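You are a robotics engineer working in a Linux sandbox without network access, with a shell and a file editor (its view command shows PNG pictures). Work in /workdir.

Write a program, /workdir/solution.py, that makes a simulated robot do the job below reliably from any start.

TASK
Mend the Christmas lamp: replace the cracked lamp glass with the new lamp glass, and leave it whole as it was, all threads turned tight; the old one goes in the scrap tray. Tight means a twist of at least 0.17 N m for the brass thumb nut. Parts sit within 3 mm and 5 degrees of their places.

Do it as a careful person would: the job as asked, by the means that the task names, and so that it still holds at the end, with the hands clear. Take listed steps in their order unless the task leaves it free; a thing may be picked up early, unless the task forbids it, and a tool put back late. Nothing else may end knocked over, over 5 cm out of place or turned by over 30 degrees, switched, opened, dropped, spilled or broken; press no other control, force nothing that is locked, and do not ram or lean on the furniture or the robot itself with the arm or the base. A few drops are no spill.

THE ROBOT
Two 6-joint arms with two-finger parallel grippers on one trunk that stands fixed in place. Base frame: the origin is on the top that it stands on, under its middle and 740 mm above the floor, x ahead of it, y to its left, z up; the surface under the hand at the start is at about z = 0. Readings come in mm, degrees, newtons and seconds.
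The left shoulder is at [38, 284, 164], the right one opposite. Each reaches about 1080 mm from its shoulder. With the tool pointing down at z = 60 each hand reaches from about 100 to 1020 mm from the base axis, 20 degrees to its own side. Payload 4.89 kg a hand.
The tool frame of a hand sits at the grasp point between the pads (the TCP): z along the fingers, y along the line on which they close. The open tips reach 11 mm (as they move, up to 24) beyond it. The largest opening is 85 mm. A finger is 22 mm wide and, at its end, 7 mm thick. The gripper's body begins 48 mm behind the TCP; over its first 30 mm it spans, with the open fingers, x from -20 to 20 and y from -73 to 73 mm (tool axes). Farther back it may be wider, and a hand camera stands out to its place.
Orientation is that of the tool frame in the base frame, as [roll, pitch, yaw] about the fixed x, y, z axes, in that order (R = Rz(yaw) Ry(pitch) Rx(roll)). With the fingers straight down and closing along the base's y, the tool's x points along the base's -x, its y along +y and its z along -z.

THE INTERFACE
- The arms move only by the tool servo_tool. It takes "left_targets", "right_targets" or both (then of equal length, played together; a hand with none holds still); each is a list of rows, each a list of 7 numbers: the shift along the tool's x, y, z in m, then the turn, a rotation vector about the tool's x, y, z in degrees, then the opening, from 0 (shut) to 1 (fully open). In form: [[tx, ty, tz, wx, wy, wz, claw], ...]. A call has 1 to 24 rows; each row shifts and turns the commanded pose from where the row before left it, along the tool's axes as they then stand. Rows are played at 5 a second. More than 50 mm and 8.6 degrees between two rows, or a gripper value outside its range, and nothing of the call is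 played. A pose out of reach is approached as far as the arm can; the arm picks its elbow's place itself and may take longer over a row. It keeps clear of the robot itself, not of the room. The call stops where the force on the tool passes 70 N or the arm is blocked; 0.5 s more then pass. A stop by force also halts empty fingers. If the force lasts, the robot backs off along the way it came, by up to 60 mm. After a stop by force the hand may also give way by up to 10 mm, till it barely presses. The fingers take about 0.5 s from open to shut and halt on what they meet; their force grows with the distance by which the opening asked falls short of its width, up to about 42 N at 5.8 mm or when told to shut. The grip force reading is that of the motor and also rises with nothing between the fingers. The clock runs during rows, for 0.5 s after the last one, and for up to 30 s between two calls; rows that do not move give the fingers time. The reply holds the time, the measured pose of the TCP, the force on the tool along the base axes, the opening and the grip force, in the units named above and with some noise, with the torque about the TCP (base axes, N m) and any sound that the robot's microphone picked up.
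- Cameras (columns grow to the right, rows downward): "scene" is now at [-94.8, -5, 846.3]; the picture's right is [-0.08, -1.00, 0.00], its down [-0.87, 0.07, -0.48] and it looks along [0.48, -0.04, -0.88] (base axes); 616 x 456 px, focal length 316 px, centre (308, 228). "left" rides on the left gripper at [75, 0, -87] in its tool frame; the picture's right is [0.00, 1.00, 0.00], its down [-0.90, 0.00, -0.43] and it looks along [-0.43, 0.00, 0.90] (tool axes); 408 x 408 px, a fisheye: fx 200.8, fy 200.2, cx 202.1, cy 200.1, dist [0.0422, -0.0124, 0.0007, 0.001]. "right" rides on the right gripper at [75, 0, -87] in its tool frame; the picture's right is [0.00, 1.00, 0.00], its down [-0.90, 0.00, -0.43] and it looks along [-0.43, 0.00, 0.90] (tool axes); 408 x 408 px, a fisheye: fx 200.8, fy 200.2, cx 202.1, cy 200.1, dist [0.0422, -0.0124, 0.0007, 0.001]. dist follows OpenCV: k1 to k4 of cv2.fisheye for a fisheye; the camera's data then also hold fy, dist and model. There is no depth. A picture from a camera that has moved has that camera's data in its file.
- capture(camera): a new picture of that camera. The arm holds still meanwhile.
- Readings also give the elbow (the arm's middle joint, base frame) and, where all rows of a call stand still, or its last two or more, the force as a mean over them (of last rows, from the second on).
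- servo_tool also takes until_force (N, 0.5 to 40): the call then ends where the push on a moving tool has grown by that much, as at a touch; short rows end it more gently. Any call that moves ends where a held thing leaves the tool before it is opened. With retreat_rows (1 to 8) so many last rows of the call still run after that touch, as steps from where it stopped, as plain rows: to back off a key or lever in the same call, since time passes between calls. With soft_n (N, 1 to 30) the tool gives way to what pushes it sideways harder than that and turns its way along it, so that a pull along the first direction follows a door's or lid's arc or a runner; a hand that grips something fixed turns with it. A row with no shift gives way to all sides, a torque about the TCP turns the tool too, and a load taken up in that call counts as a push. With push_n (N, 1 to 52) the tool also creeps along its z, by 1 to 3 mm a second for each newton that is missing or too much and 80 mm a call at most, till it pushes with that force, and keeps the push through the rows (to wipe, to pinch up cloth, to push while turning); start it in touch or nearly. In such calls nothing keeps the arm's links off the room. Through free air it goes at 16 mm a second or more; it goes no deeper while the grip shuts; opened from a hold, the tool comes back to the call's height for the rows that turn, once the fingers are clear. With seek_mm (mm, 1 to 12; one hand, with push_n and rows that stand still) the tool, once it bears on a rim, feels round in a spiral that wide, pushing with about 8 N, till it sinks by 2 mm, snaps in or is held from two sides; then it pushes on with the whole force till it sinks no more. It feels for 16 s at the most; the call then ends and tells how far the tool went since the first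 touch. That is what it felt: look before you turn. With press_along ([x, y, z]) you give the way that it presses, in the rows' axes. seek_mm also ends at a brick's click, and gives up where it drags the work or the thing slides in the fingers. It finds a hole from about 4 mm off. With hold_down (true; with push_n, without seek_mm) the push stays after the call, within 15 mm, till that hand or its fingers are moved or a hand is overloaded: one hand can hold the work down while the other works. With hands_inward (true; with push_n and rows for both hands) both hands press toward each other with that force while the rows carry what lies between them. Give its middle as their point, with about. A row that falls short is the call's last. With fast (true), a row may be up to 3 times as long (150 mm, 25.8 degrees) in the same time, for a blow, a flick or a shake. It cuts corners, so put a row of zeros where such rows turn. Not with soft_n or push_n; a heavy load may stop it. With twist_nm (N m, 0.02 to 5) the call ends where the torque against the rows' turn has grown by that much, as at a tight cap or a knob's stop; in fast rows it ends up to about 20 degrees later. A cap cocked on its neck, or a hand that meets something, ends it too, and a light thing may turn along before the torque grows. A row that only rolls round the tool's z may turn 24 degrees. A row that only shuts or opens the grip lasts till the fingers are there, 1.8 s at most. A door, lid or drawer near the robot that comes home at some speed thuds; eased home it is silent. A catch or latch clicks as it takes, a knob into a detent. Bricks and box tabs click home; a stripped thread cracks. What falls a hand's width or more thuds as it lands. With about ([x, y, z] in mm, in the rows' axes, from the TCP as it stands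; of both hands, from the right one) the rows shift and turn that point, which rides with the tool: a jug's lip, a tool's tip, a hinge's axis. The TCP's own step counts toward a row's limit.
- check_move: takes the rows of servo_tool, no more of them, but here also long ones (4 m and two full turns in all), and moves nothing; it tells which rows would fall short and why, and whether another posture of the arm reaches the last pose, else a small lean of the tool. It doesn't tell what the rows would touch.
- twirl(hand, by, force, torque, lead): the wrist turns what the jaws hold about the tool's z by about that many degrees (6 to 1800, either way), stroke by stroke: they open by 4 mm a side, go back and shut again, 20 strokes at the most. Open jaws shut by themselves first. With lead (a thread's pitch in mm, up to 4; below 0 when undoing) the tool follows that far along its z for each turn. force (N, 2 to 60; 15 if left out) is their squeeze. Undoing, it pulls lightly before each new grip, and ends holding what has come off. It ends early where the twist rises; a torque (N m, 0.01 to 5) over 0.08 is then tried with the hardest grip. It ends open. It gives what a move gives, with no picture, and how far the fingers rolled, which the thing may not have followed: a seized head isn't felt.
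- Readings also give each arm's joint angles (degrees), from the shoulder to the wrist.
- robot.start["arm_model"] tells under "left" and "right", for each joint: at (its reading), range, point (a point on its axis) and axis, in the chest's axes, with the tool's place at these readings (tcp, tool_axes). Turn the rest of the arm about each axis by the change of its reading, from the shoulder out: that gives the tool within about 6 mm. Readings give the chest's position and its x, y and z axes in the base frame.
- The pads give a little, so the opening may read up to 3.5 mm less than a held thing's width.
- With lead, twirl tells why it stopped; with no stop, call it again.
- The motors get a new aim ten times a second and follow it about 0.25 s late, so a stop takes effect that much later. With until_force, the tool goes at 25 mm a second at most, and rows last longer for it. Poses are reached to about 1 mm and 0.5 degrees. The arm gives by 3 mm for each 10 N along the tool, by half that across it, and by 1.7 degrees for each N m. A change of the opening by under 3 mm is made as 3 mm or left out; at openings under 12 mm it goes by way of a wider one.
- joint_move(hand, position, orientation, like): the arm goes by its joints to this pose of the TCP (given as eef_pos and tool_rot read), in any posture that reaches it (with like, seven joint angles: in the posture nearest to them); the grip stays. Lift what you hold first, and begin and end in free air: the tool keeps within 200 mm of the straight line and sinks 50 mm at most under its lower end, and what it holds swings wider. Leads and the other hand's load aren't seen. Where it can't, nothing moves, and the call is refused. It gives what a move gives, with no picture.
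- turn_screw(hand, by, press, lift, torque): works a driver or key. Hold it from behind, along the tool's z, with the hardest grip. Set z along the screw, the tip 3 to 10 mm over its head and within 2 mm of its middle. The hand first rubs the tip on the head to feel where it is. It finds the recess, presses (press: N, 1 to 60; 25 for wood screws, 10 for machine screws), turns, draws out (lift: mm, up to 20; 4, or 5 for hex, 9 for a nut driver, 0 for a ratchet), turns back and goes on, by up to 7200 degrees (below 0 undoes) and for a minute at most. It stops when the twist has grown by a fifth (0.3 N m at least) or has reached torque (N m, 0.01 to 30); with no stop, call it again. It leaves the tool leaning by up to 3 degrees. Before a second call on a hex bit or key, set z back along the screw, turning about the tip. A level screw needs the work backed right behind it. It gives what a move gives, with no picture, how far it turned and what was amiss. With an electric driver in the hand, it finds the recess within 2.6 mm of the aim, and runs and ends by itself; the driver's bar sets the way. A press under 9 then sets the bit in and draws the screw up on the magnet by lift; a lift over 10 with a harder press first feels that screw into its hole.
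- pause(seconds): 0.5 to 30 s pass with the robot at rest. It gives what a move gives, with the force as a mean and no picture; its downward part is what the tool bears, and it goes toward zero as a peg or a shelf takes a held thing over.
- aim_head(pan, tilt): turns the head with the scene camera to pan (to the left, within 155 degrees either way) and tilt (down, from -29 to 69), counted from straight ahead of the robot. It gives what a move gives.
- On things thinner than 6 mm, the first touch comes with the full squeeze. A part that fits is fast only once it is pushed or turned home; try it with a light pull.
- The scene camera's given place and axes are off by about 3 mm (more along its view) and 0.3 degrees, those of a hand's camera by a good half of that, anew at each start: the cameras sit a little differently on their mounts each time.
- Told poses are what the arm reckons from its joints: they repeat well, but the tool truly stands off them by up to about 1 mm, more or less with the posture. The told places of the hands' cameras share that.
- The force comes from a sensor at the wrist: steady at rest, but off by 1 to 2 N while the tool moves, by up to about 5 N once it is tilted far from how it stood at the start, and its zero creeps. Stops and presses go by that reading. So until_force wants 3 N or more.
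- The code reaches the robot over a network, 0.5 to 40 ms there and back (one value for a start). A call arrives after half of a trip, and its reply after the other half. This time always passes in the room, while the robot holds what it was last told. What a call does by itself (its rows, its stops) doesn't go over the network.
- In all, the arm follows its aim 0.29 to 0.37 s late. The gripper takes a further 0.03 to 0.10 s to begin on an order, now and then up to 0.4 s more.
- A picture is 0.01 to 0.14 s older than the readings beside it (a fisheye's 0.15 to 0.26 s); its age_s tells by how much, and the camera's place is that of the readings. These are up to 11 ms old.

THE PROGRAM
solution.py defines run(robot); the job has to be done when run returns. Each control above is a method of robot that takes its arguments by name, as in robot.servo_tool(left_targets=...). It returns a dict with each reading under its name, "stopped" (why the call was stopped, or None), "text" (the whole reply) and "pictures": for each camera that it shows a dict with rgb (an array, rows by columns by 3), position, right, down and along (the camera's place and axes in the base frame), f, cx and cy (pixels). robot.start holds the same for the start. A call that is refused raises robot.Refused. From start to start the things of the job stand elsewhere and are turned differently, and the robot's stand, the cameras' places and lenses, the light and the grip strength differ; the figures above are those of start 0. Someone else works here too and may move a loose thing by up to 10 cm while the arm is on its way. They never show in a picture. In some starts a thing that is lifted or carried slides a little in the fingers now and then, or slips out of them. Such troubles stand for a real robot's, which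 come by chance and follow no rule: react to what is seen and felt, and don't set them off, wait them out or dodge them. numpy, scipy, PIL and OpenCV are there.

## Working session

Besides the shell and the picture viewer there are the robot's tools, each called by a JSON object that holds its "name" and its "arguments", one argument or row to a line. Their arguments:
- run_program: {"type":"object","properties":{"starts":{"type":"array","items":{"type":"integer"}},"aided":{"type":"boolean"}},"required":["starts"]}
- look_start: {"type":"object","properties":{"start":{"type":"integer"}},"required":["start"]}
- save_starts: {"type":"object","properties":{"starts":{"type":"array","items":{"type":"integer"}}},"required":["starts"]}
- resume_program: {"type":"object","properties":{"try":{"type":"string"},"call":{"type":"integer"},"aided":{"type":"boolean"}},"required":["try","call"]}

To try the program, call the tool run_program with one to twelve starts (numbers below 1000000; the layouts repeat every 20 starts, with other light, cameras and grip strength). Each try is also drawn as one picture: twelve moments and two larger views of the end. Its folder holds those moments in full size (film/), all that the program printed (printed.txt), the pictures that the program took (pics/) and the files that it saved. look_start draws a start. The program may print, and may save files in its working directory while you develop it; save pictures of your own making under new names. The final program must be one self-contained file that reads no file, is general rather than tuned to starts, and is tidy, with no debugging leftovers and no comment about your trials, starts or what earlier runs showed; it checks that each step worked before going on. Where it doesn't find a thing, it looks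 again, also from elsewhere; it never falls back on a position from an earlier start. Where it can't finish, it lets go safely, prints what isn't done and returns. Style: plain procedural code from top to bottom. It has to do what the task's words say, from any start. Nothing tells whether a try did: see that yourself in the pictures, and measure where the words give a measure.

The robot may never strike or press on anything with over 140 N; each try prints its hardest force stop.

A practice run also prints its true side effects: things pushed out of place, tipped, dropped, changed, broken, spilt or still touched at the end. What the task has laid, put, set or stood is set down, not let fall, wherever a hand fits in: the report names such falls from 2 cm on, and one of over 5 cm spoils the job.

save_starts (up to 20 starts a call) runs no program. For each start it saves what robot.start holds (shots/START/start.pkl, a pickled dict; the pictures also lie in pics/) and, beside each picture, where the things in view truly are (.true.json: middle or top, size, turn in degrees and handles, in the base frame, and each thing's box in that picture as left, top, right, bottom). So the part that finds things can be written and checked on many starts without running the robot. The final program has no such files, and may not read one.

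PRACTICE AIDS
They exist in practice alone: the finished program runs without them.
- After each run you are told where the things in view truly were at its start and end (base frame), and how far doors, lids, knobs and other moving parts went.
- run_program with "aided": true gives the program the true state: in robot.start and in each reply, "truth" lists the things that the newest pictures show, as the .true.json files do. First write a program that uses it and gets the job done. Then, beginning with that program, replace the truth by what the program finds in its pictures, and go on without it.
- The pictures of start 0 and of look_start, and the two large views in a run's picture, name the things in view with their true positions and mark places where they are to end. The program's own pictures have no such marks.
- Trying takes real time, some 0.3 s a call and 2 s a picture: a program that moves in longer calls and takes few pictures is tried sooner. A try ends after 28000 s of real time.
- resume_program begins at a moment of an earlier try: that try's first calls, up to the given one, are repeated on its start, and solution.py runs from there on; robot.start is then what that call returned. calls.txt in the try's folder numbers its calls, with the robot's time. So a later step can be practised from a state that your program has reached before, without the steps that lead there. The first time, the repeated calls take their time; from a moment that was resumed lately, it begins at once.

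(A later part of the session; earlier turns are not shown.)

View /workdir/pics/m0.png

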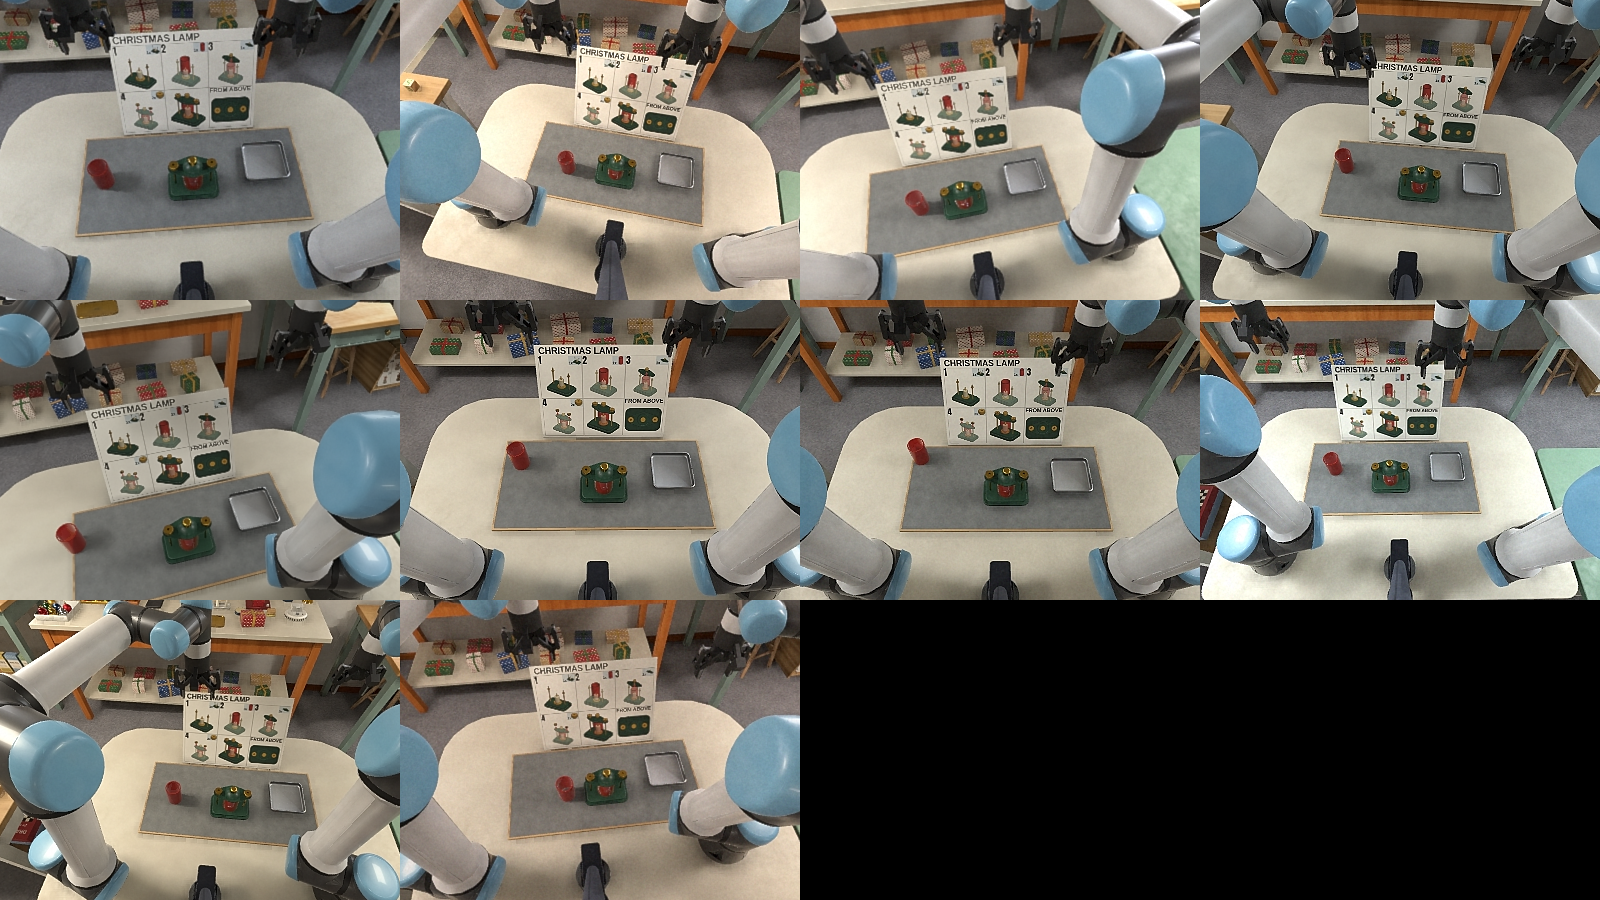

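View /workdir/pics/m10.png

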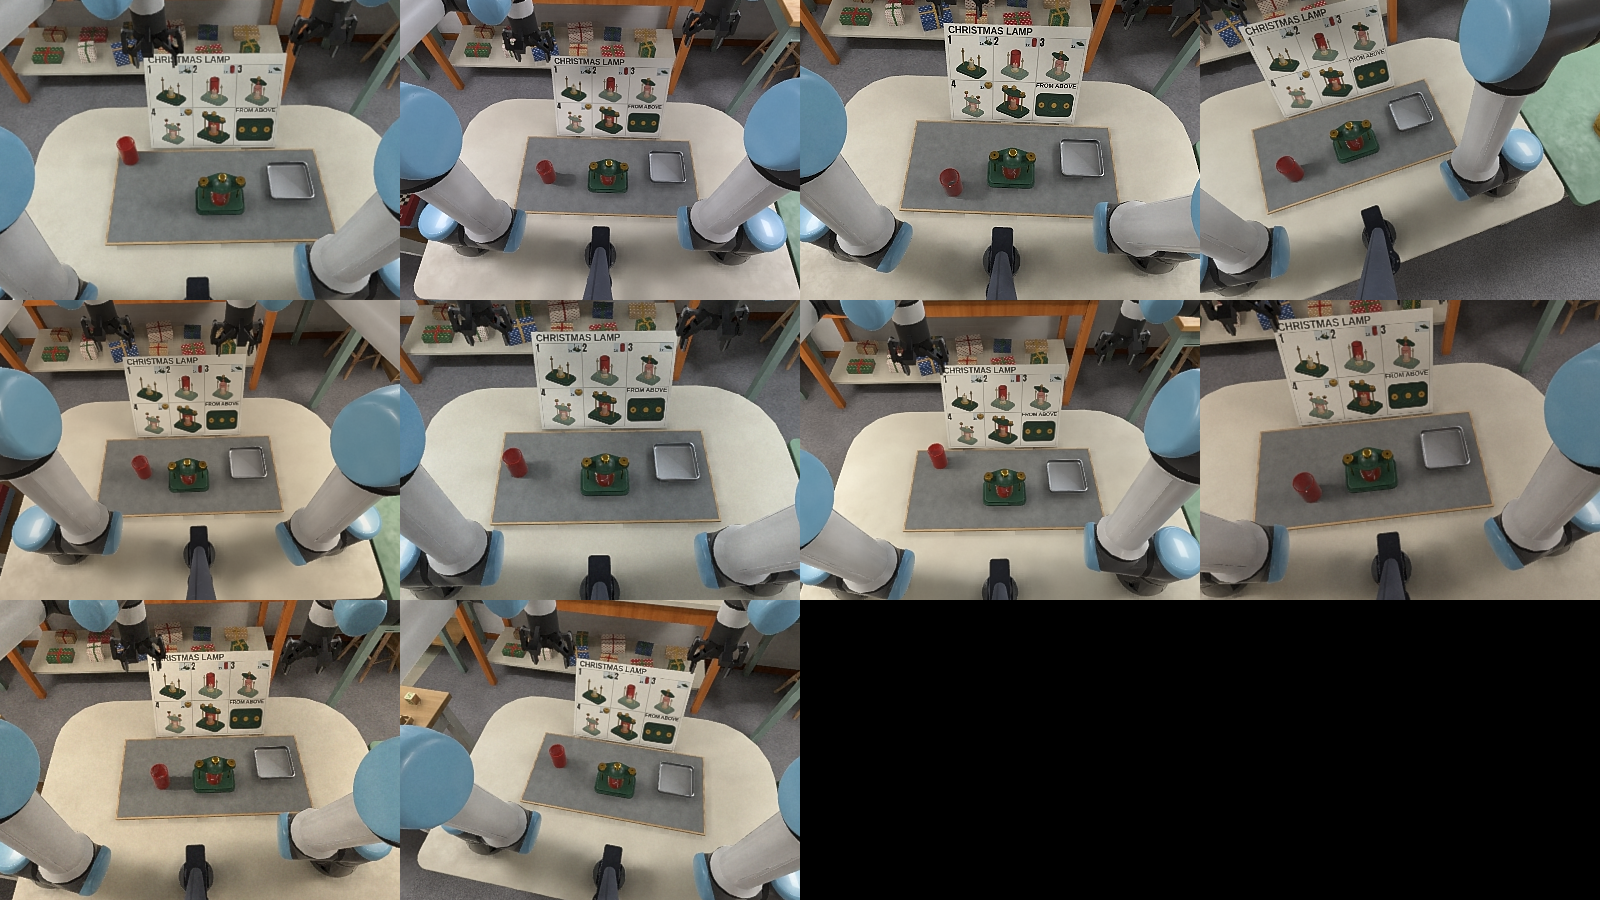

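```bash
cd /workdir; mkdir -p dev; cat > dev/base.py <<'EOF'
import numpy as np, cv2, pickle
from scipy.spatial.transform import Rotation as Rot

S = {}

def note(r):
    S['r'] = r
    return r

def pose(h):
    r = S['r']
    return np.array(r[h + '_eef_pos'], float), Rot.from_euler('xyz', r[h + '_tool_rot'], degrees=True).as_matrix()

def down(yaw=0.0, lean=0.0):
    """fingers down; yaw about base z; lean about tool y"""
    return Rot.from_euler('z', yaw, degrees=True).as_matrix() @ np.diag([-1., 1, -1]) @ Rot.from_euler('y', lean, degrees=True).as_matrix()

def rows_to(p0, R0, p1, R1, claw, step=40., turn=8.):
    rv = Rot.from_matrix(R0.T @ R1).as_rotvec()
    n = int(max(1, np.ceil(np.linalg.norm(p1 - p0) / step), np.ceil(np.degrees(np.linalg.norm(rv)) / turn)))
    rows = []
    for i in range(n):
        R = R0 @ Rot.from_rotvec(rv * i / n).as_matrix()
        rows.append([*(R.T @ (p1 - p0) / n / 1000), *np.degrees(rv / n), claw])
    return [[float(v) for v in r] for r in rows]

def go(robot, h, p, R, claw, step=40., **kw):
    p0, R0 = pose(h)
    rows = rows_to(p0, R0, np.array(p, float), R, claw, step)
    for i in range(0, len(rows), 24):
        r = note(robot.servo_tool(**{h + '_targets': rows[i:i + 24]}, **kw))
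    return r

def snap(robot, cam, name):
    r = robot.capture(camera=cam)
    p = r['pictures'][cam]
    pickle.dump({'pic': p, 'truth': r.get('truth'), 'r': {k: v for k, v in S['r'].items() if k != 'pictures'}}, open(name + '.pkl', 'wb'))
    return r

def truth(r, name):
    t = r['truth']
    if isinstance(t, dict): t = t['things']
    return [x for x in t if x['name'] == name and 'centre' in x]
EOF
cat dev/base.py > solution.py; cat >> solution.py <<'EOF'

def run(robot):
    note(robot.start)
    print(robot.start.keys())
    print(robot.start['truth'])
    L = np.array(truth(robot.start, 'lamp roof')[0]['centre'])
    h = 'right'
    p, R = pose(h)
    go(robot, h, [380, -250, 340], down(), 1)
    r = go(robot, h, [L[0], L[1], 260], down(), 1)
    print(r['text']); print(r.keys(), r['pictures'].keys())
    r = snap(robot, h, 'a0')
    print(r['text']); print(r.keys())
    r = go(robot, h, [L[0], L[1], 190], down(), 1)
    print(r['text'])
    snap(robot, h, 'a1')
    r = go(robot, h, [L[0], L[1]-50, 175], down(), 1)
    print(r['text'])
    snap(robot, h, 'a2')
    r = go(robot, h, [L[0], L[1]-50, 200], down(90), 1)
    print(r['text'])
    r = go(robot, h, [L[0], L[1]-50, 175], down(90), 1)
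    snap(robot, h, 'a3')
    r = go(robot, h, [L[0], L[1]-50, 250], down(0), 1)
    r = go(robot, h, [L[0]+130, L[1], 250], down(0, -30), 1)
    print(r['text'])
    snap(robot, h, 'a4')
    r = go(robot, h, [L[0]+130, L[1]+100, 250], down(0, -30), 1)
    snap(robot, h, 'a5')
    r = go(robot, h, [L[0]+130, L[1]-100, 250], down(0, -30), 1)
    snap(robot, h, 'a6')
    r = go(robot, h, [L[0], L[1]-170, 250], down(90, 0), 1)
    r = go(robot, h, [L[0], L[1]-130, 110], down(90, -25), 1)
    print(r['text'])
    snap(robot, h, 'a7')
    r = go(robot, h, [L[0], L[1]-170, 250], down(90, 0), 1)
    r = go(robot, h, [L[0]-100, L[1], 250], down(0, 0), 1)
    r = go(robot, h, [L[0]-90, L[1], 110], down(0, -25), 1)
    print(r['text'])
    snap(robot, h, 'a8')
    r = go(robot, h, [L[0]-100, L[1], 250], down(0, 0), 1)
    snap(robot, 'scene', 'a9')
EOF
```

```text
(no output)
```

{"name": "run_program", "arguments": {
  "starts": [0],
  "aided": true
}}

```text
start 0: the program ran to its end; ended at 30 s after 26 calls; force stops 0; side effects: none; picture: runs/002_start0/film.png
truly, at the start (base frame, mm): new lamp glass middle [347.0, 238.0, 52.0], turned -175.0 degrees; lamp roof middle [315.0, -20.0, 135.0], turned -90.0 degrees; brass thumb nut middle [315.0, 30.0, 128.0], turned -90.0 degrees; brass thumb nut middle [315.0, -70.0, 128.0], turned -90.0 degrees; cracked lamp glass middle [315.0, -20.0, 74.0], turned -90.0 degrees; scrap tray top [375.0, -240.0, 13.0], turned -90.0 degrees; scrap tray middle [375.0, -240.0, 19.0], turned -90.0 degrees; lamp leaflet middle [610.0, -20.0, 133.0], turned -90.0 degrees; lamp foot middle [315.0, -20.0, 70.0], turned -90.0 degrees; grey project board middle [345.0, -20.0, 5.0], turned -90.0 degrees
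truly, at the end (base frame, mm): new lamp glass middle [347.0, 238.0, 52.0], turned -175.0 degrees; lamp roof middle [315.0, -20.0, 135.0], turned -90.0 degrees; brass thumb nut middle [315.0, 30.0, 128.0], turned -90.0 degrees; brass thumb nut middle [315.0, -70.0, 128.0], turned -90.0 degrees; cracked lamp glass middle [315.0, -20.0, 74.0], turned -90.0 degrees; scrap tray top [375.0, -240.0, 13.0], turned -90.0 degrees; lamp foot middle [315.0, -20.0, 70.0], turned -90.0 degrees; grey project board middle [345.0, -20.0, 5.0], turned -90.0 degrees; lamp leaflet middle [610.0, -20.0, 133.0], turned -90.0 degrees; scrap tray middle [375.0, -240.0, 19.0], turned -90.0 degrees
.7]
right joints allow a turn about the tool's z of: [220.0, -120.0]
chest position: [-0.0, -0.1, 164.1]
chest axes: [[1.0, 0.0, 0.0], [0.0, 1.0, 0.0], [0.0, 0.0, 1.0]]
head pan, tilt: [-4.4, 61.0]
clock: 14.7
left_eef_pos: [521.2, 208.7, 342.1]
left_tool_rot: [180.0, 0.0, -180.0]
left_force: [0.0, 0.2, -0.2]
left_wrist_torque: [-0.02, 0.0, 0.01]
left_opening: 85.3
left_grasp_force: 0.2
left_joint angles: [9.3, -0.4, 0.0, 91.1, 90.7, 90.0, 9.3]
left_elbow: [55.8, 413.9, 589.0]
right_eef_pos: [444.9, -20.5, 250.2]
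right_tool_rot: [-180.0, 29.5, 179.7]
right_force: [-0.8, -0.4, -0.3]
right_wrist_torque: [0.02, -0.12, 0.05]
right_opening: 85.3
right_grasp_force: 0.1
right_joint angles: [40.2, 2.0, 0.0, 113.3, 138.6, 108.7, 36.7]
right_elbow: [67.1, -405.0, 589.0]
right joints allow a turn about the tool's z of: [130.0, -210.0]
chest position: [-0.0, -0.1, 164.1]
chest axes: [[1.0, 0.0, 0.0], [0.0, 1.0, 0.0], [0.0, 0.0, 1.0]]
head pan, tilt: [-4.4, 61.0]
clock: 22.6
left_eef_pos: [521.2, 208.5, 342.1]
left_tool_rot: [180.0, 0.0, -180.0]
left_force: [-0.1, 0.1, -0.1]
left_wrist_torque: [-0.01, -0.01, 0.0]
left_opening: 85.3
left_grasp_force: 0.1
left_joint angles: [9.3, -0.4, 0.0, 91.1, 90.7, 90.0, 9.4]
left_elbow: [55.8, 413.9, 589.0]
right_eef_pos: [315.2, -149.9, 110.0]
right_tool_rot: [180.0, 25.2, -90.4]
right_force: [0.6, 0.9, 0.6]
right_wrist_torque: [-0.14, 0.07, 0.06]
right_opening: 85.3
right_grasp_force: 0.0
right_joint angles: [7.2, -18.2, 0.0, 146.8, 132.2, 65.1, -81.6]
right_elbow: [-72.0, -429.8, 568.1]
right joints allow a turn about the tool's z of: [250.0, -90.0]
chest position: [-0.0, -0.1, 164.1]
chest axes: [[1.0, 0.0, 0.0], [0.0, 1.0, 0.0], [0.0, 0.0, 1.0]]
head pan, tilt: [-4.4, 61.0]
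clock: 28.8
left_eef_pos: [521.2, 208.5, 342.1]
left_tool_rot: [180.0, 0.0, -180.0]
left_force: [-0.3, 0.1, 0.0]
left_wrist_torque: [-0.01, -0.05, 0.01]
left_opening: 85.3
left_grasp_force: 0.2
left_joint angles: [9.3, -0.4, 0.0, 91.1, 90.7, 90.0, 9.3]
left_elbow: [55.8, 413.9, 589.0]
right_eef_pos: [224.6, -19.2, 110.3]
right_tool_rot: [179.6, 24.7, 179.6]
right_force: [-1.0, -0.1, -0.4]
right_wrist_torque: [0.01, -0.17, 0.01]
right_opening: 85.3
right_grasp_force: 0.0
right_joint angles: [61.7, 1.4, 0.0, 134.3, 148.2, 111.5, 59.6]
right_elbow: [58.9, -407.9, 588.9]
right joints allow a turn about the tool's z of: [110.0, -230.0]
chest position: [-0.0, -0.1, 164.1]
chest axes: [[1.0, 0.0, 0.0], [0.0, 1.0, 0.0], [0.0, 0.0, 1.0]]
head pan, tilt: [-4.4, 61.0]
```

```bash
cd /workdir; ls -R runs/002_start0 | head -80; head -c 5000 runs/002_start0/printed.txt; cat runs/002_start0/calls.txt
```

```text
runs/002_start0:
a0.pkl
a1.pkl
a2.pkl
a3.pkl
a4.pkl
a5.pkl
a6.pkl
a7.pkl
a8.pkl
a9.pkl
calls.txt
film
film.png
pics
printed.txt
solution.py

runs/002_start0/film:
00_0s.png
01_6s.png
02_6s.png
03_13s.png
04_13s.png
05_21s.png
06_21s.png
07_27s.png
08_27s.png
09_30s.png
10_30s.png
11_30s.png

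runs/002_start0/pics:
000_left.json
000_left.png
000_right.json
000_right.png
000_scene.json
000_scene.png
003_right.json
003_right.png
005_right.json
005_right.png
008_right.json
008_right.png
011_right.json
011_right.png
015_right.json
015_right.png
017_right.json
017_right.png
019_right.json
019_right.png
023_right.json
023_right.png
028_right.json
028_right.png
030_scene.json
030_scene.png
dict_keys(['stopped', 'text', 'clock', 'left_eef_pos', 'left_tool_rot', 'left_force', 'left_wrist_torque', 'left_opening', 'left_grasp_force', 'left_joint angles', 'left_elbow', 'right_eef_pos', 'right_tool_rot', 'right_force', 'right_wrist_torque', 'right_opening', 'right_grasp_force', 'right_joint angles', 'right_elbow', 'chest position', 'chest axes', 'head pan, tilt', 'truth', 'pictures', 'arm_model'])
[{'name': 'new lamp glass', 'centre': [347.0, 238.0, 52.0], 'size': [56.0, 56.0, 85.0], 'yaw': -175.0, 'tilt': 0, 'foot_top_z': [9.0, 94.0]}, {'name': 'lamp roof', 'centre': [315.0, -20.0, 135.0], 'size': [132.0, 65.0, 39.0], 'yaw': -90.0, 'tilt': 0, 'foot_top_z': [116.0, 155.0]}, {'name': 'brass thumb nut', 'centre': [315.0, 30.0, 128.0], 'size': [25.0, 25.0, 15.0], 'yaw': -90.0, 'tilt': 0, 'foot_top_z': [121.0, 136.0]}, {'name': 'brass thumb nut', 'centre': [315.0, -70.0, 128.0], 'size': [25.0, 25.0, 15.0], 'yaw': -90.0, 'tilt': 0, 'foot_top_z': [121.0, 136.0]}, {'name': 'cracked lamp glass', 'centre': [315.0, -20.0, 74.0], 'size': [56.0, 56.0, 85.0], 'yaw': -90.0, 'tilt': 0, 'foot_top_z': [31.0, 116.0]}, {'name': 'scrap tray', 'top': [375.0, -240.0, 13.0], 'size': [124.0, 124.0], 'yaw': -90.0}, {'name': 'scrap tray', 'centre': [375.0, -240.0, 19.0], 'size': [130.0, 130.0, 20.0], 'yaw': -90.0, 'tilt': 0, 'foot_top_z': [9.0, 29.0]}, {'name': 'lamp leaflet', 'centre': [610.0, -20.0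, 133.0], 'size': [420.0, 193.0, 265.0], 'yaw': -90.0, 'tilt': 0, 'foot_top_z': [0.0, 265.0]}, {'name': 'lamp foot', 'centre': [315.0, -20.0, 70.0], 'size': [148.0, 98.0, 122.0], 'yaw': -90.0, 'tilt': 0, 'foot_top_z': [9.0, 131.0]}, {'name': 'grey project board', 'centre': [345.0, -20.0, 5.0], 'size': [660.0, 320.0, 9.0], 'yaw': -90.0, 'tilt': 0, 'foot_top_z': [0.0, 9.0]}]
clock: 3.6
left_eef_pos: [521.2, 208.6, 342.0]
left_tool_rot: [180.0, 0.0, -180.0]
left_force: [0.1, 0.1, -0.2]
left_wrist_torque: [-0.01, 0.01, 0.0]
left_opening: 85.3
left_grasp_force: 0.1
left_joint angles: [9.3, -0.4, 0.0, 91.1, 90.7, 90.0, 9.4]
left_elbow: [55.8, 413.9, 589.0]
right_eef_pos: [314.0, -20.5, 260.1]
right_tool_rot: [-179.8, 0.0, -179.9]
right_force: [-0.1, -0.3, -0.3]
right_wrist_torque: [0.05, -0.05, -0.01]
right_opening: 85.3
right_grasp_force: 0.0
right_joint angles: [41.2, -3.8, 0.0, 106.4, 102.5, 90.1, 41.1]
right_elbow: [33.9, -433.1, 588.2]
right joints allow a turn about the tool's z of: [130.0, -210.0]
chest position: [-0.0, -0.1, 164.1]
chest axes: [[1.0, 0.0001, 0.0], [-0.0001, 1.0, 0.0], [0.0, 0.0, 1.0]]
head pan, tilt: [-4.4, 61.0]
dict_keys(['stopped', 'text', 'clock', 'left_eef_pos', 'left_tool_rot', 'left_force', 'left_wrist_torque', 'left_opening', 'left_grasp_force', 'left_joint angles', 'left_elbow', 'right_eef_pos', 'right_tool_rot', 'right_force', 'right_wrist_torque', 'right_opening', 'right_grasp_force', 'right_joint angles', 'right_elbow', "right joints allow a turn about the tool's z of", 'chest position', 'chest axes', 'head pan, tilt', 'truth', 'pictures']) dict_keys([])
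taken
dict_keys(['stopped', 'text', 'taken', 'truth', 'pictures'])
clock: 4.8
left_eef_pos: [521.2, 208.5, 342.1]
left_tool_rot: [180.0, 0.0, -180.0]
left_force: [0.1, -0.1, -0.2]
left_wrist_torque: [0.02, 0.0, 0.0]
left_opening: 85.3
left_grasp_force: 0.0
left_joint angles: [9.3, -0.4, 0.0, 91.1, 90.7, 90.0, 9.3]
left_elbow: [55.8, 413.9, 589.0]
right_eef_pos: [315.9, -19.9, 190.4]
right_tool_rot: [-180.0, -0.1, -179.9]
right_force: [-0.3, -0.3, -0.1]
right_wrist_torque: [0.07, -0.05, 0.02]
right_opening: 85.3
right_grasp_force: 0.0
right_joint angles: [41.0, -0.5, 0.0, 114.0, 113.4, 90.0, 41.0]
right_elbow: [53.0, -416.8, 589.0]
right joints allow a turn about the tool's z of: [130.0, -210.0]
chest position: [-0.0, -0.1, 164.1]
chest axes: [[1.0, 0.0, 0.0], [0.0, 1.0, 0.0], [0.0, 0.0, 1.0]]
head pan, tilt: [-4.4, 61.0]
clock: 5.9
left_eef_pos: [521.2, 208.6, 342.1]
left_tool_rot: [180.0, 0.0, -180.0]
left_force: [-0.1, -0.1, -0.1]
left_wrist_torque: [0.01, -0.01, 0.01]
left_opening: 85.3
left_grasp_force: 0.1
left_joint angles: [9.3, -0.4, 0.0, 91.1, 90.7, 90.0, 9.3]
left_elbow: [55.8, 413.9, 589.0]
right_eef_pos: [314.8, -69.4, 174.8]
right_tool_rot: [179.8, 0.0, -179.9]
right_force: [-0.1, -0.5, -0.2]
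right_wrist_torque: [0.07, -0.02, -0.01]
right_opening: 85.3
right_grasp_force: 0.2
right_joint angles: [35.9, -5.6, 0.0, 121.4, 115.8, 89.9, 35.8]
right_elbow: [22.2, -438.9, 586.9]
right joints allow a turn about the tool's z of: [130.0, -210.0]
chest position: [-0.0, -0.1, 164.1]
chest axes: [[1.0, 0.0, 0.0], [0.0, 1.0, 0.0], [0.0, 0.0, 1.0]]
head pan, tilt: [-4.4, 61.0]
clock: 9.1
left_eef_pos: [521.2, 208.6, 342.1]
left_tool_rot: [180.0, 0.0, -180.0]
left_force: [-0.2, 0.0, -0.2]
left_wrist_torque: [0.0, -0.03, 0.0]
left_opening: 85.3
left_grasp_force: 0.1
left_joint angles: [9.3, -0.4, 0.0, 91.1, 90.7, 90.0, 9.3]
left_elbow: [55.8, 413.9, 589.0]
right_eef_pos: [314.1, -69.5, 200.0]
right_tool_rot: [179.9, -0.1, -90.4]
right_force: [-0.2, -0.1 1.5 s servo_tool
2 3.6 s servo_tool
3 3.7 s capture
4 4.8 s servo_tool
5 4.8 s capture
6 5.9 s servo_tool
7 6.0 s capture
8 9.1 s servo_tool
9 10.0 s servo_tool
10 10.0 s capture
11 13.1 s servo_tool
12 14.7 s servo_tool
13 14.7 s capture
14 16.0 s servo_tool
15 16.0 s capture
16 17.9 s servo_tool
17 18.0 s capture
18 21.1 s servo_tool
19 22.6 s servo_tool
20 22.6 s capture
21 24.2 s servo_tool
22 27.3 s servo_tool
23 28.8 s servo_tool
24 28.8 s capture
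25 30.4 s servo_tool
26 30.4 s capture
```

View /workdir/runs/002_start0/film.png

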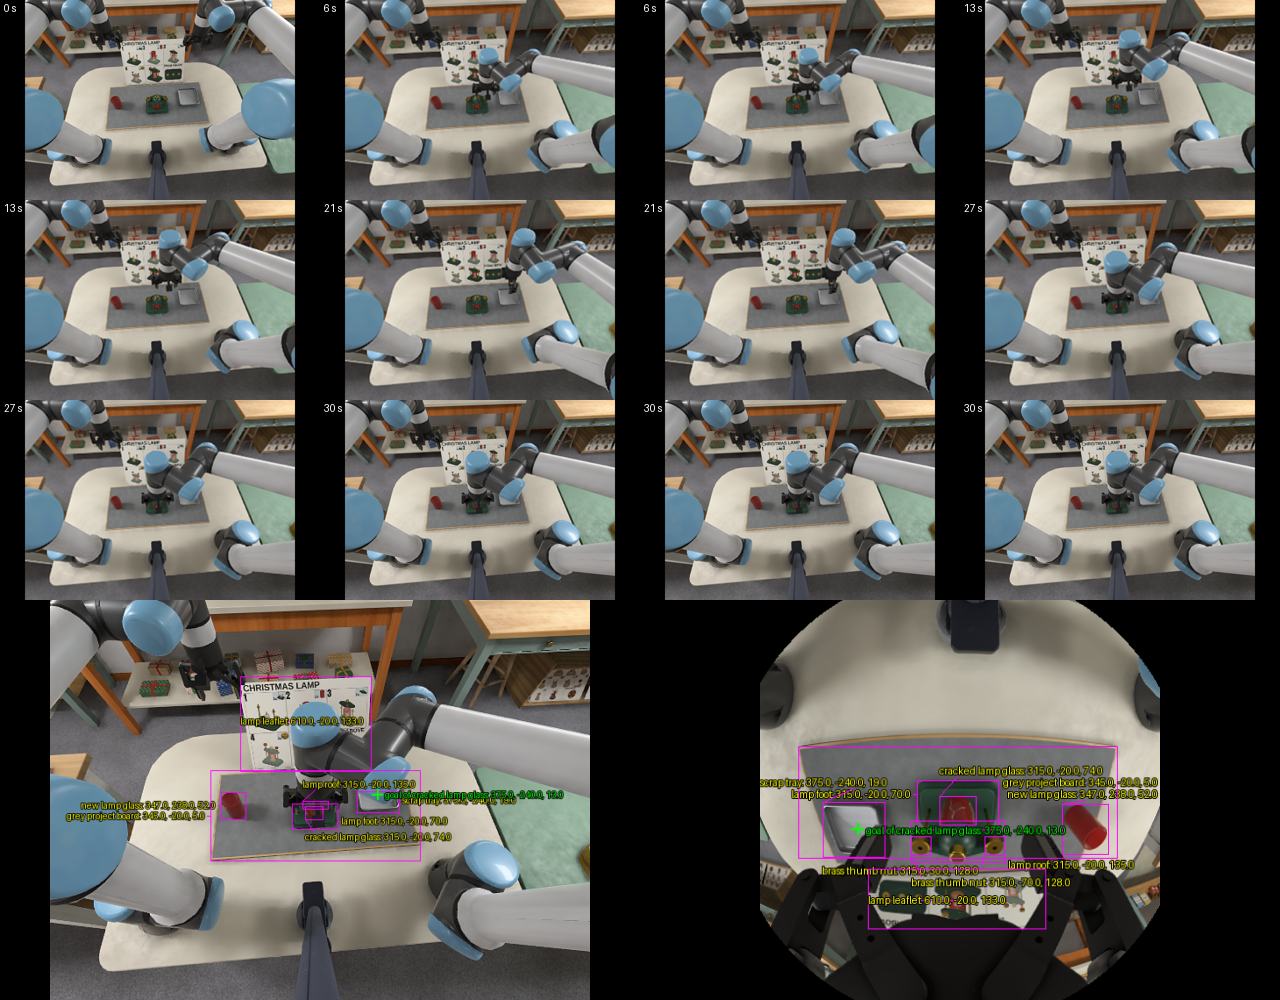

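```bash
cd /workdir; cat > dev/mont.py <<'EOF'
import sys,cv2,numpy as np,pickle
def load(f):
    if f.endswith('.pkl'): return cv2.cvtColor(pickle.load(open(f,'rb'))['pic']['rgb'],cv2.COLOR_RGB2BGR)
    return cv2.imread(f)
def mont(ims,out,cols=3,scale=1.0):
    h=max(i.shape[0] for i in ims); w=max(i.shape[1] for i in ims)
    ims=[cv2.copyMakeBorder(i,0,h-i.shape[0],0,w-i.shape[1],cv2.BORDER_CONSTANT) for i in ims]
    while len(ims)%cols: ims.append(ims[0]*0)
    m=np.vstack([np.hstack(ims[i:i+cols]) for i in range(0,len(ims),cols)])
    cv2.imwrite(out,cv2.resize(m,None,fx=scale,fy=scale,interpolation=cv2.INTER_CUBIC))
if __name__=='__main__':
    mont([load(f) for f in sys.argv[4:]],sys.argv[1],int(sys.argv[2]),float(sys.argv[3]))
EOF
R=runs/002_start0; python3 dev/mont.py pics/v1.png 2 2 $R/a0.pkl $R/a1.pkl $R/a2.pkl $R/a3.pkl; python3 dev/mont.py pics/v2.png 2 2 $R/a4.pkl $R/a5.pkl $R/a7.pkl $R/a8.pkl
```

```text
(no output)
```

View /workdir/pics/v1.png

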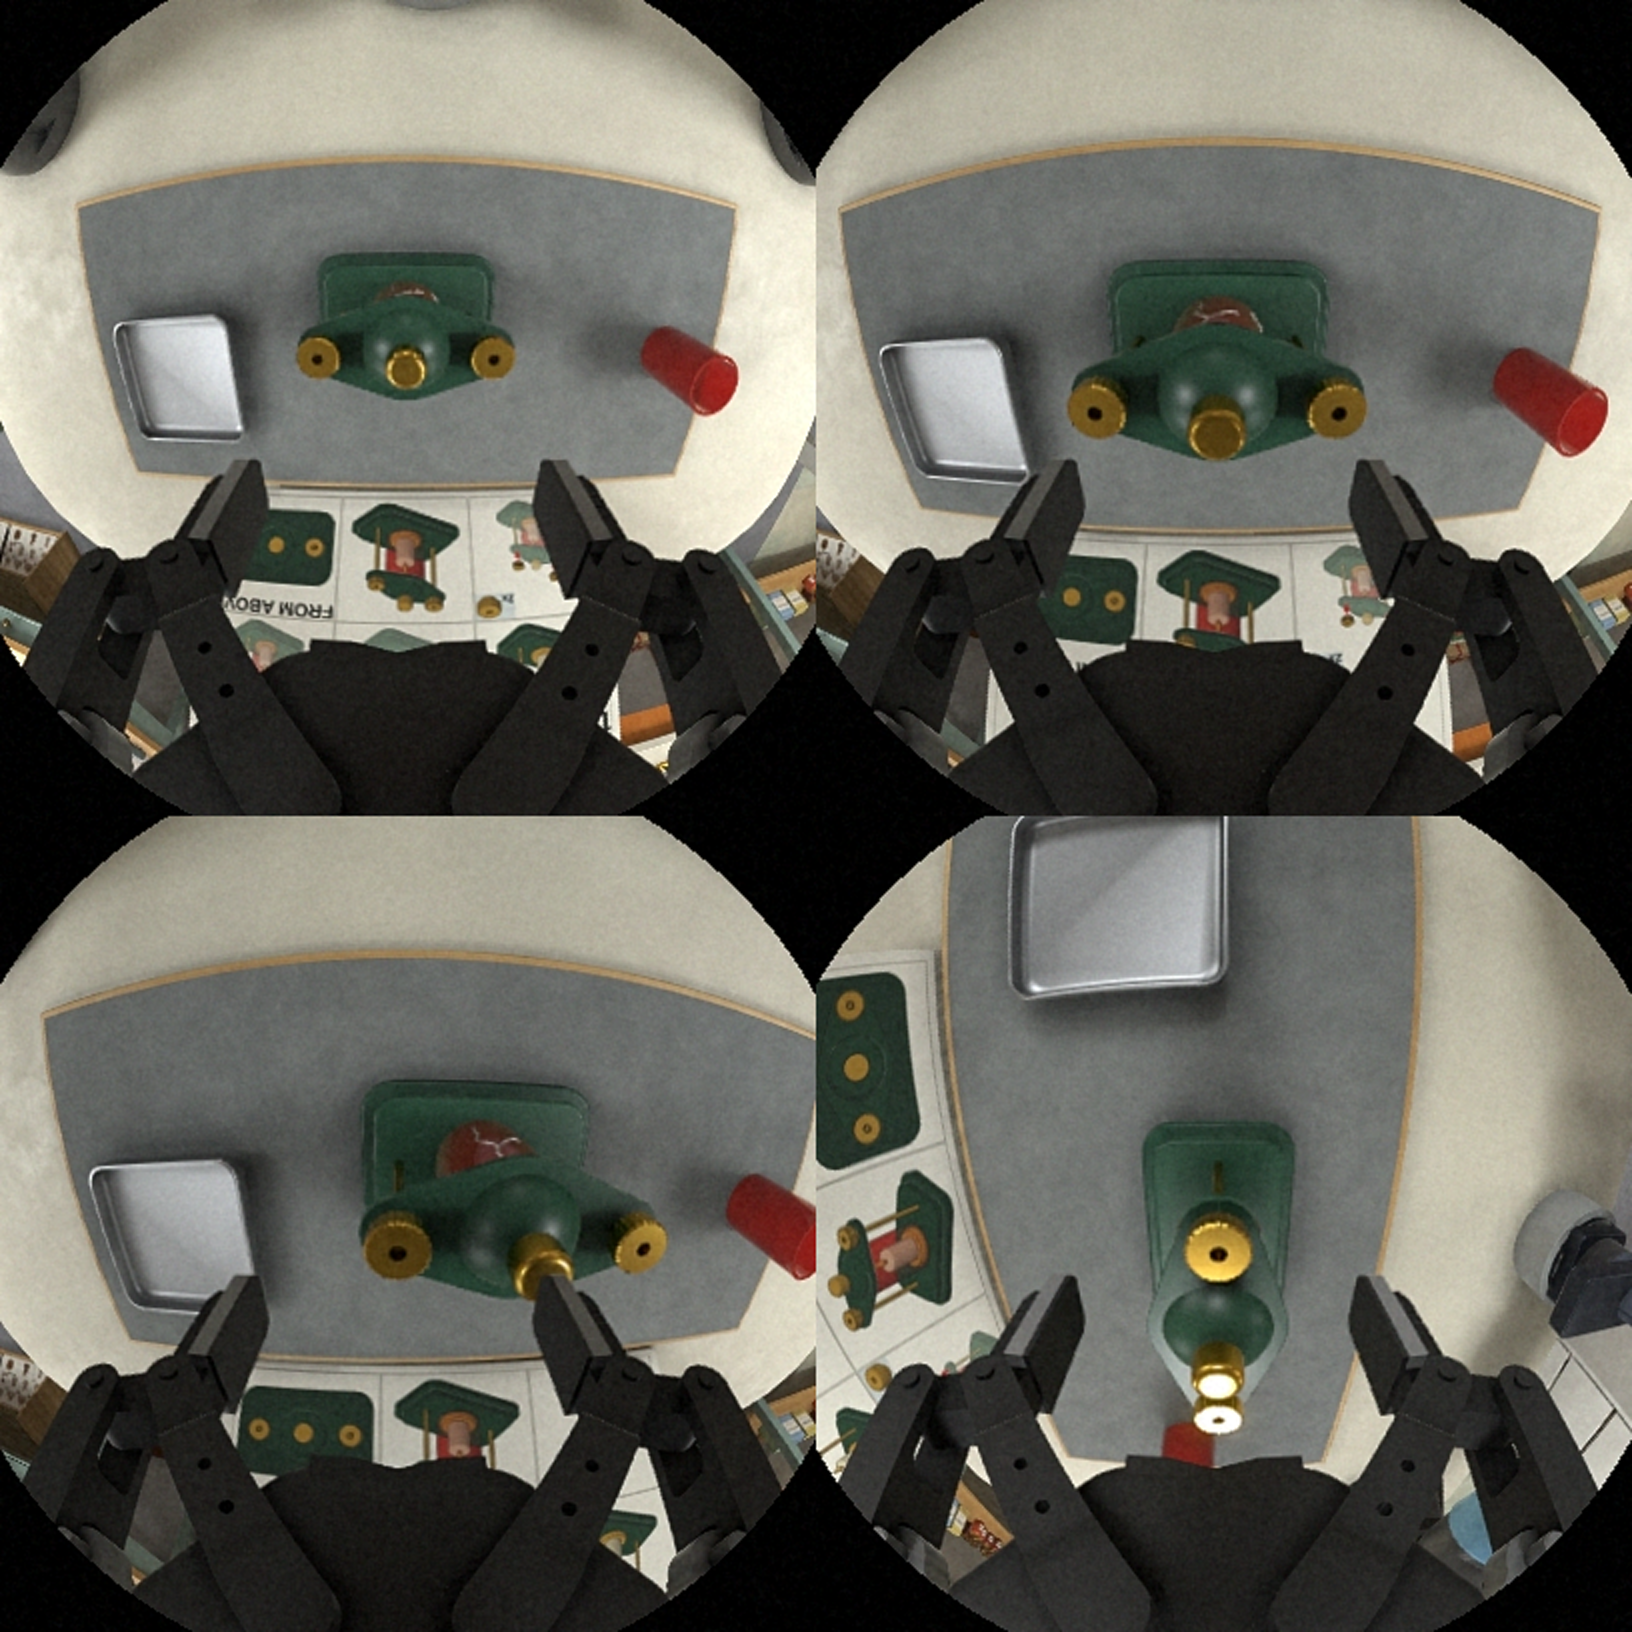

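View /workdir/pics/v2.png

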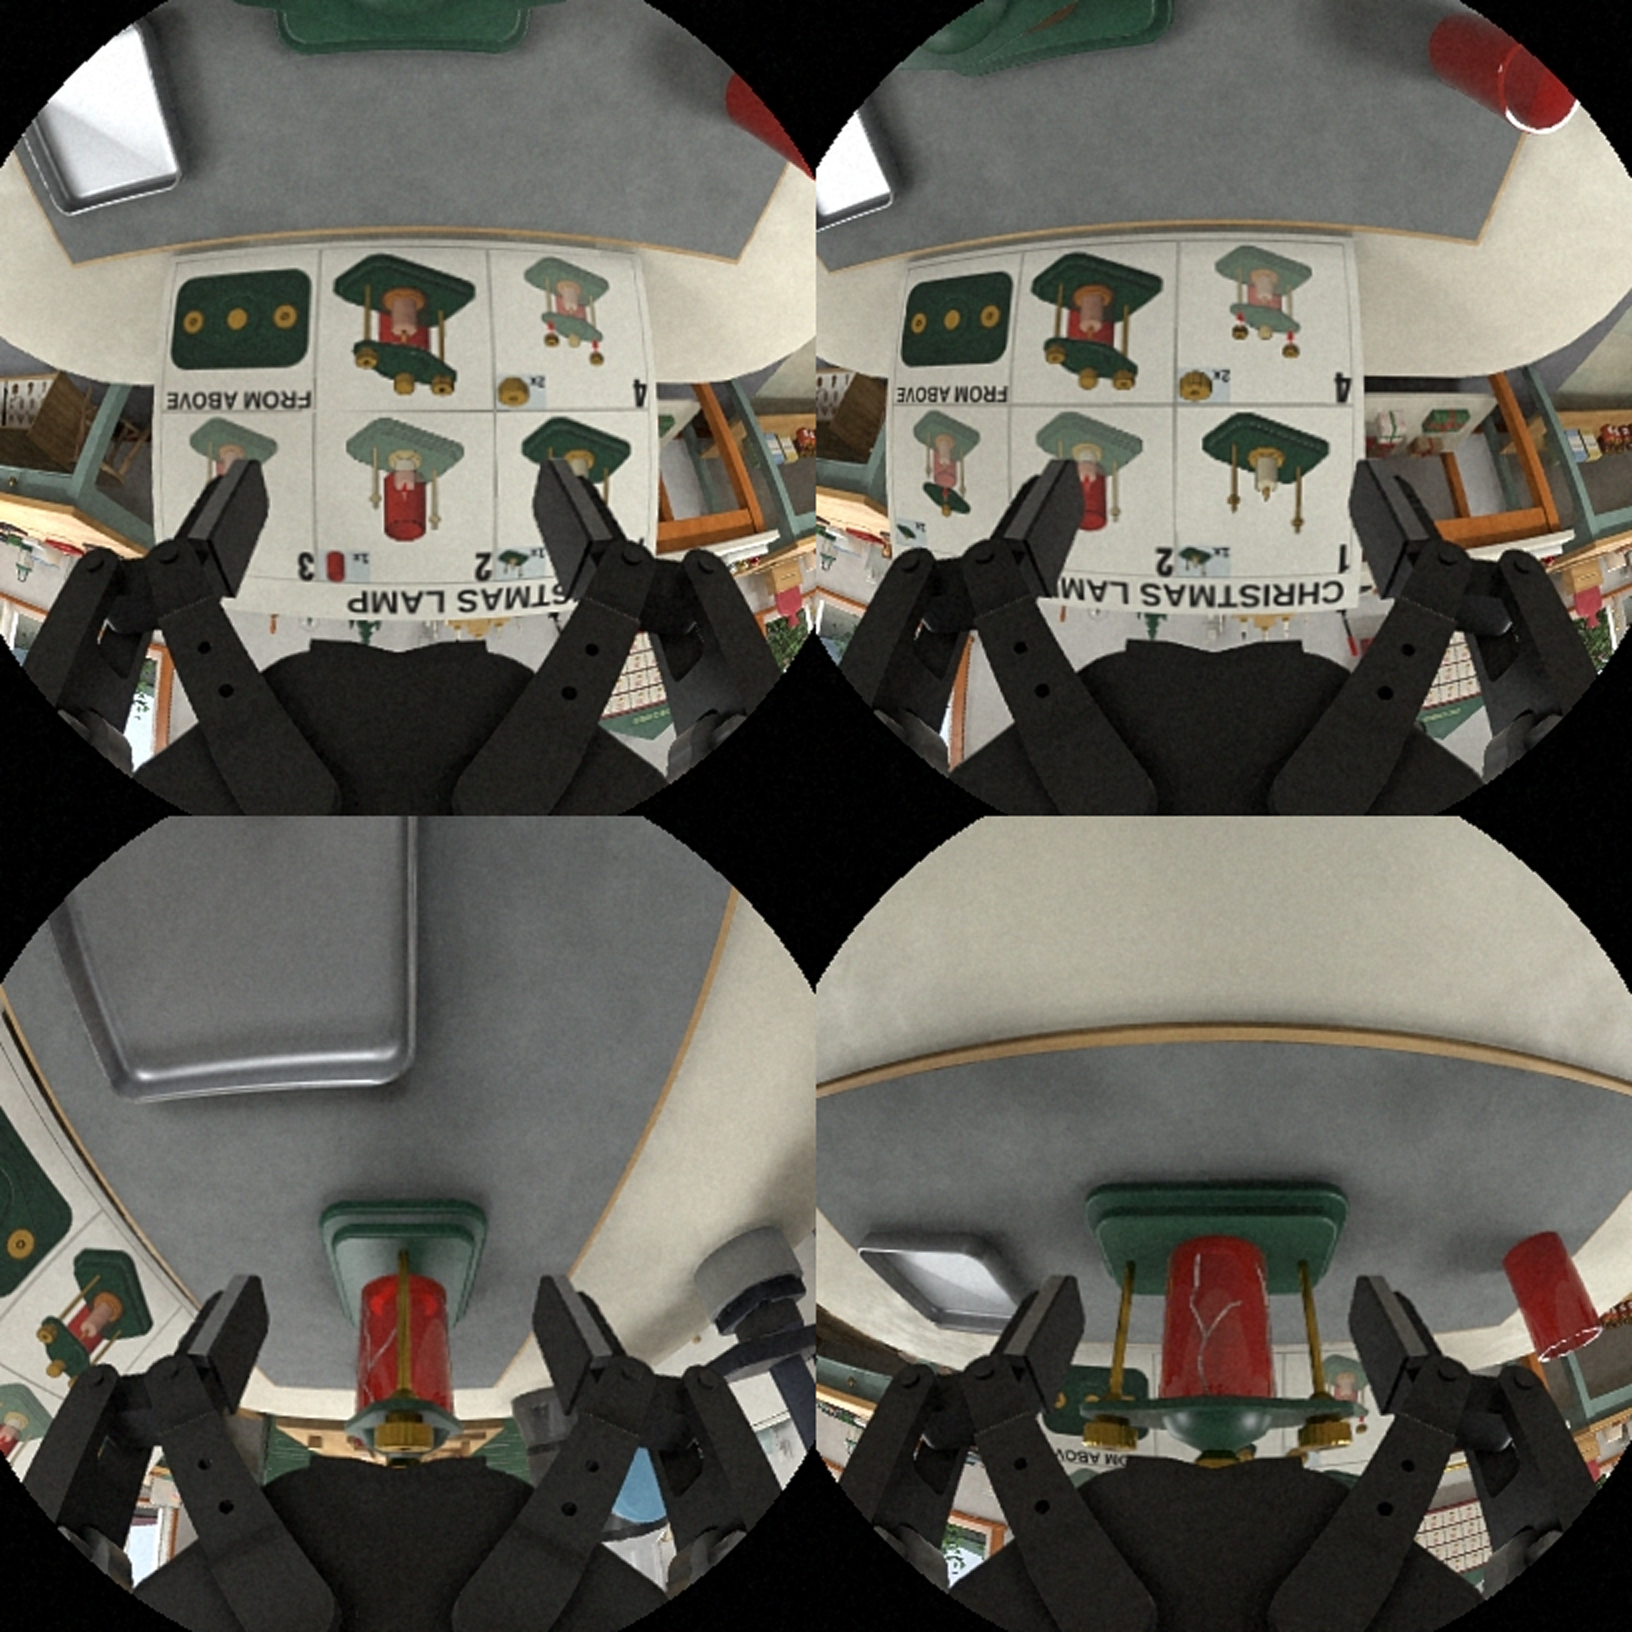

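```bash
cd /workdir; cat > dev/geo.py <<'EOF'
import numpy as np, cv2, pickle
def project(pic, P):
    P=np.asarray(P,float)
    d=P-np.asarray(pic['position'])
    x=d@np.asarray(pic['right']); y=d@np.asarray(pic['down']); z=d@np.asarray(pic['along'])
    if pic.get('model')=='fisheye':
        r=np.hypot(x,y); t=np.arctan2(r,z); k=pic['dist']
        td=t*(1+k[0]*t**2+k[1]*t**4+k[2]*t**6+k[3]*t**8)
        s=td/np.maximum(r,1e-9)
        return np.stack([pic['cx']+pic['f']*s*x, pic['cy']+pic['fy']*s*y],-1)
    return np.stack([pic['cx']+pic['f']*x/z, pic['cy']+pic['f']*y/z],-1)
def plane(pic, o, u, v, wu, wv, res):
    a=np.arange(-wu,wu+1e-6,res); b=np.arange(-wv,wv+1e-6,res)
    P=np.asarray(o,float)+a[None,:,None]*np.asarray(u,float)+b[:,None,None]*np.asarray(v,float)
    uv=project(pic,P).astype(np.float32)
    return cv2.remap(pic['rgb'],uv[...,0],uv[...,1],cv2.INTER_CUBIC)
def grid(im,o0,o1,wu,wv,res,step=10,su=1,sv=1):
    im=im.copy(); ov=im.copy()
    for a in np.arange(np.ceil((o0-wu)/step)*step,o0+wu,step):
        x=int(round((su*(a-o0)+wu)/res)); cv2.line(ov,(x,0),(x,im.shape[0]),(0,255,255),1); cv2.putText(im,'%d'%a,(x,12),0,.4,(255,255,0),1)
    for a in np.arange(np.ceil((o1-wv)/step)*step,o1+wv,step):
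        y=int(round((sv*(a-o1)+wv)/res)); cv2.line(ov,(0,y),(im.shape[1],y),(0,255,255),1); cv2.putText(im,'%d'%a,(0,y),0,.4,(255,255,0),1)
    return cv2.addWeighted(im,.8,ov,.2,0)
def save(f,im): cv2.imwrite(f,cv2.cvtColor(im,cv2.COLOR_RGB2BGR))
def L(f): return pickle.load(open(f,'rb'))
EOF
cat > /tmp/a.py <<'EOF'
import sys; sys.path.insert(0,'dev')
from geo import *
R='runs/002_start0/'
p=L(R+'a8.pkl')['pic']; print(p['position'])
im=plane(p,[315,-20,85],[0,-1,0],[0,0,-1],85,80,.2)
a=grid(im,0,85,85,80,.2,sv=-1)
p=L(R+'a4.pkl')['pic']
im=plane(p,[610,-20,133],[0,-1,0],np.array([-193,0,-265])/328,210,160,.4)
b=im
import mont
mont.mont([cv2.cvtColor(a,cv2.COLOR_RGB2BGR),cv2.cvtColor(b,cv2.COLOR_RGB2BGR)],'pics/v1.png',2)
EOF
python3 /tmp/a.py
```

```text
[119.6 -20.  158.6]
```

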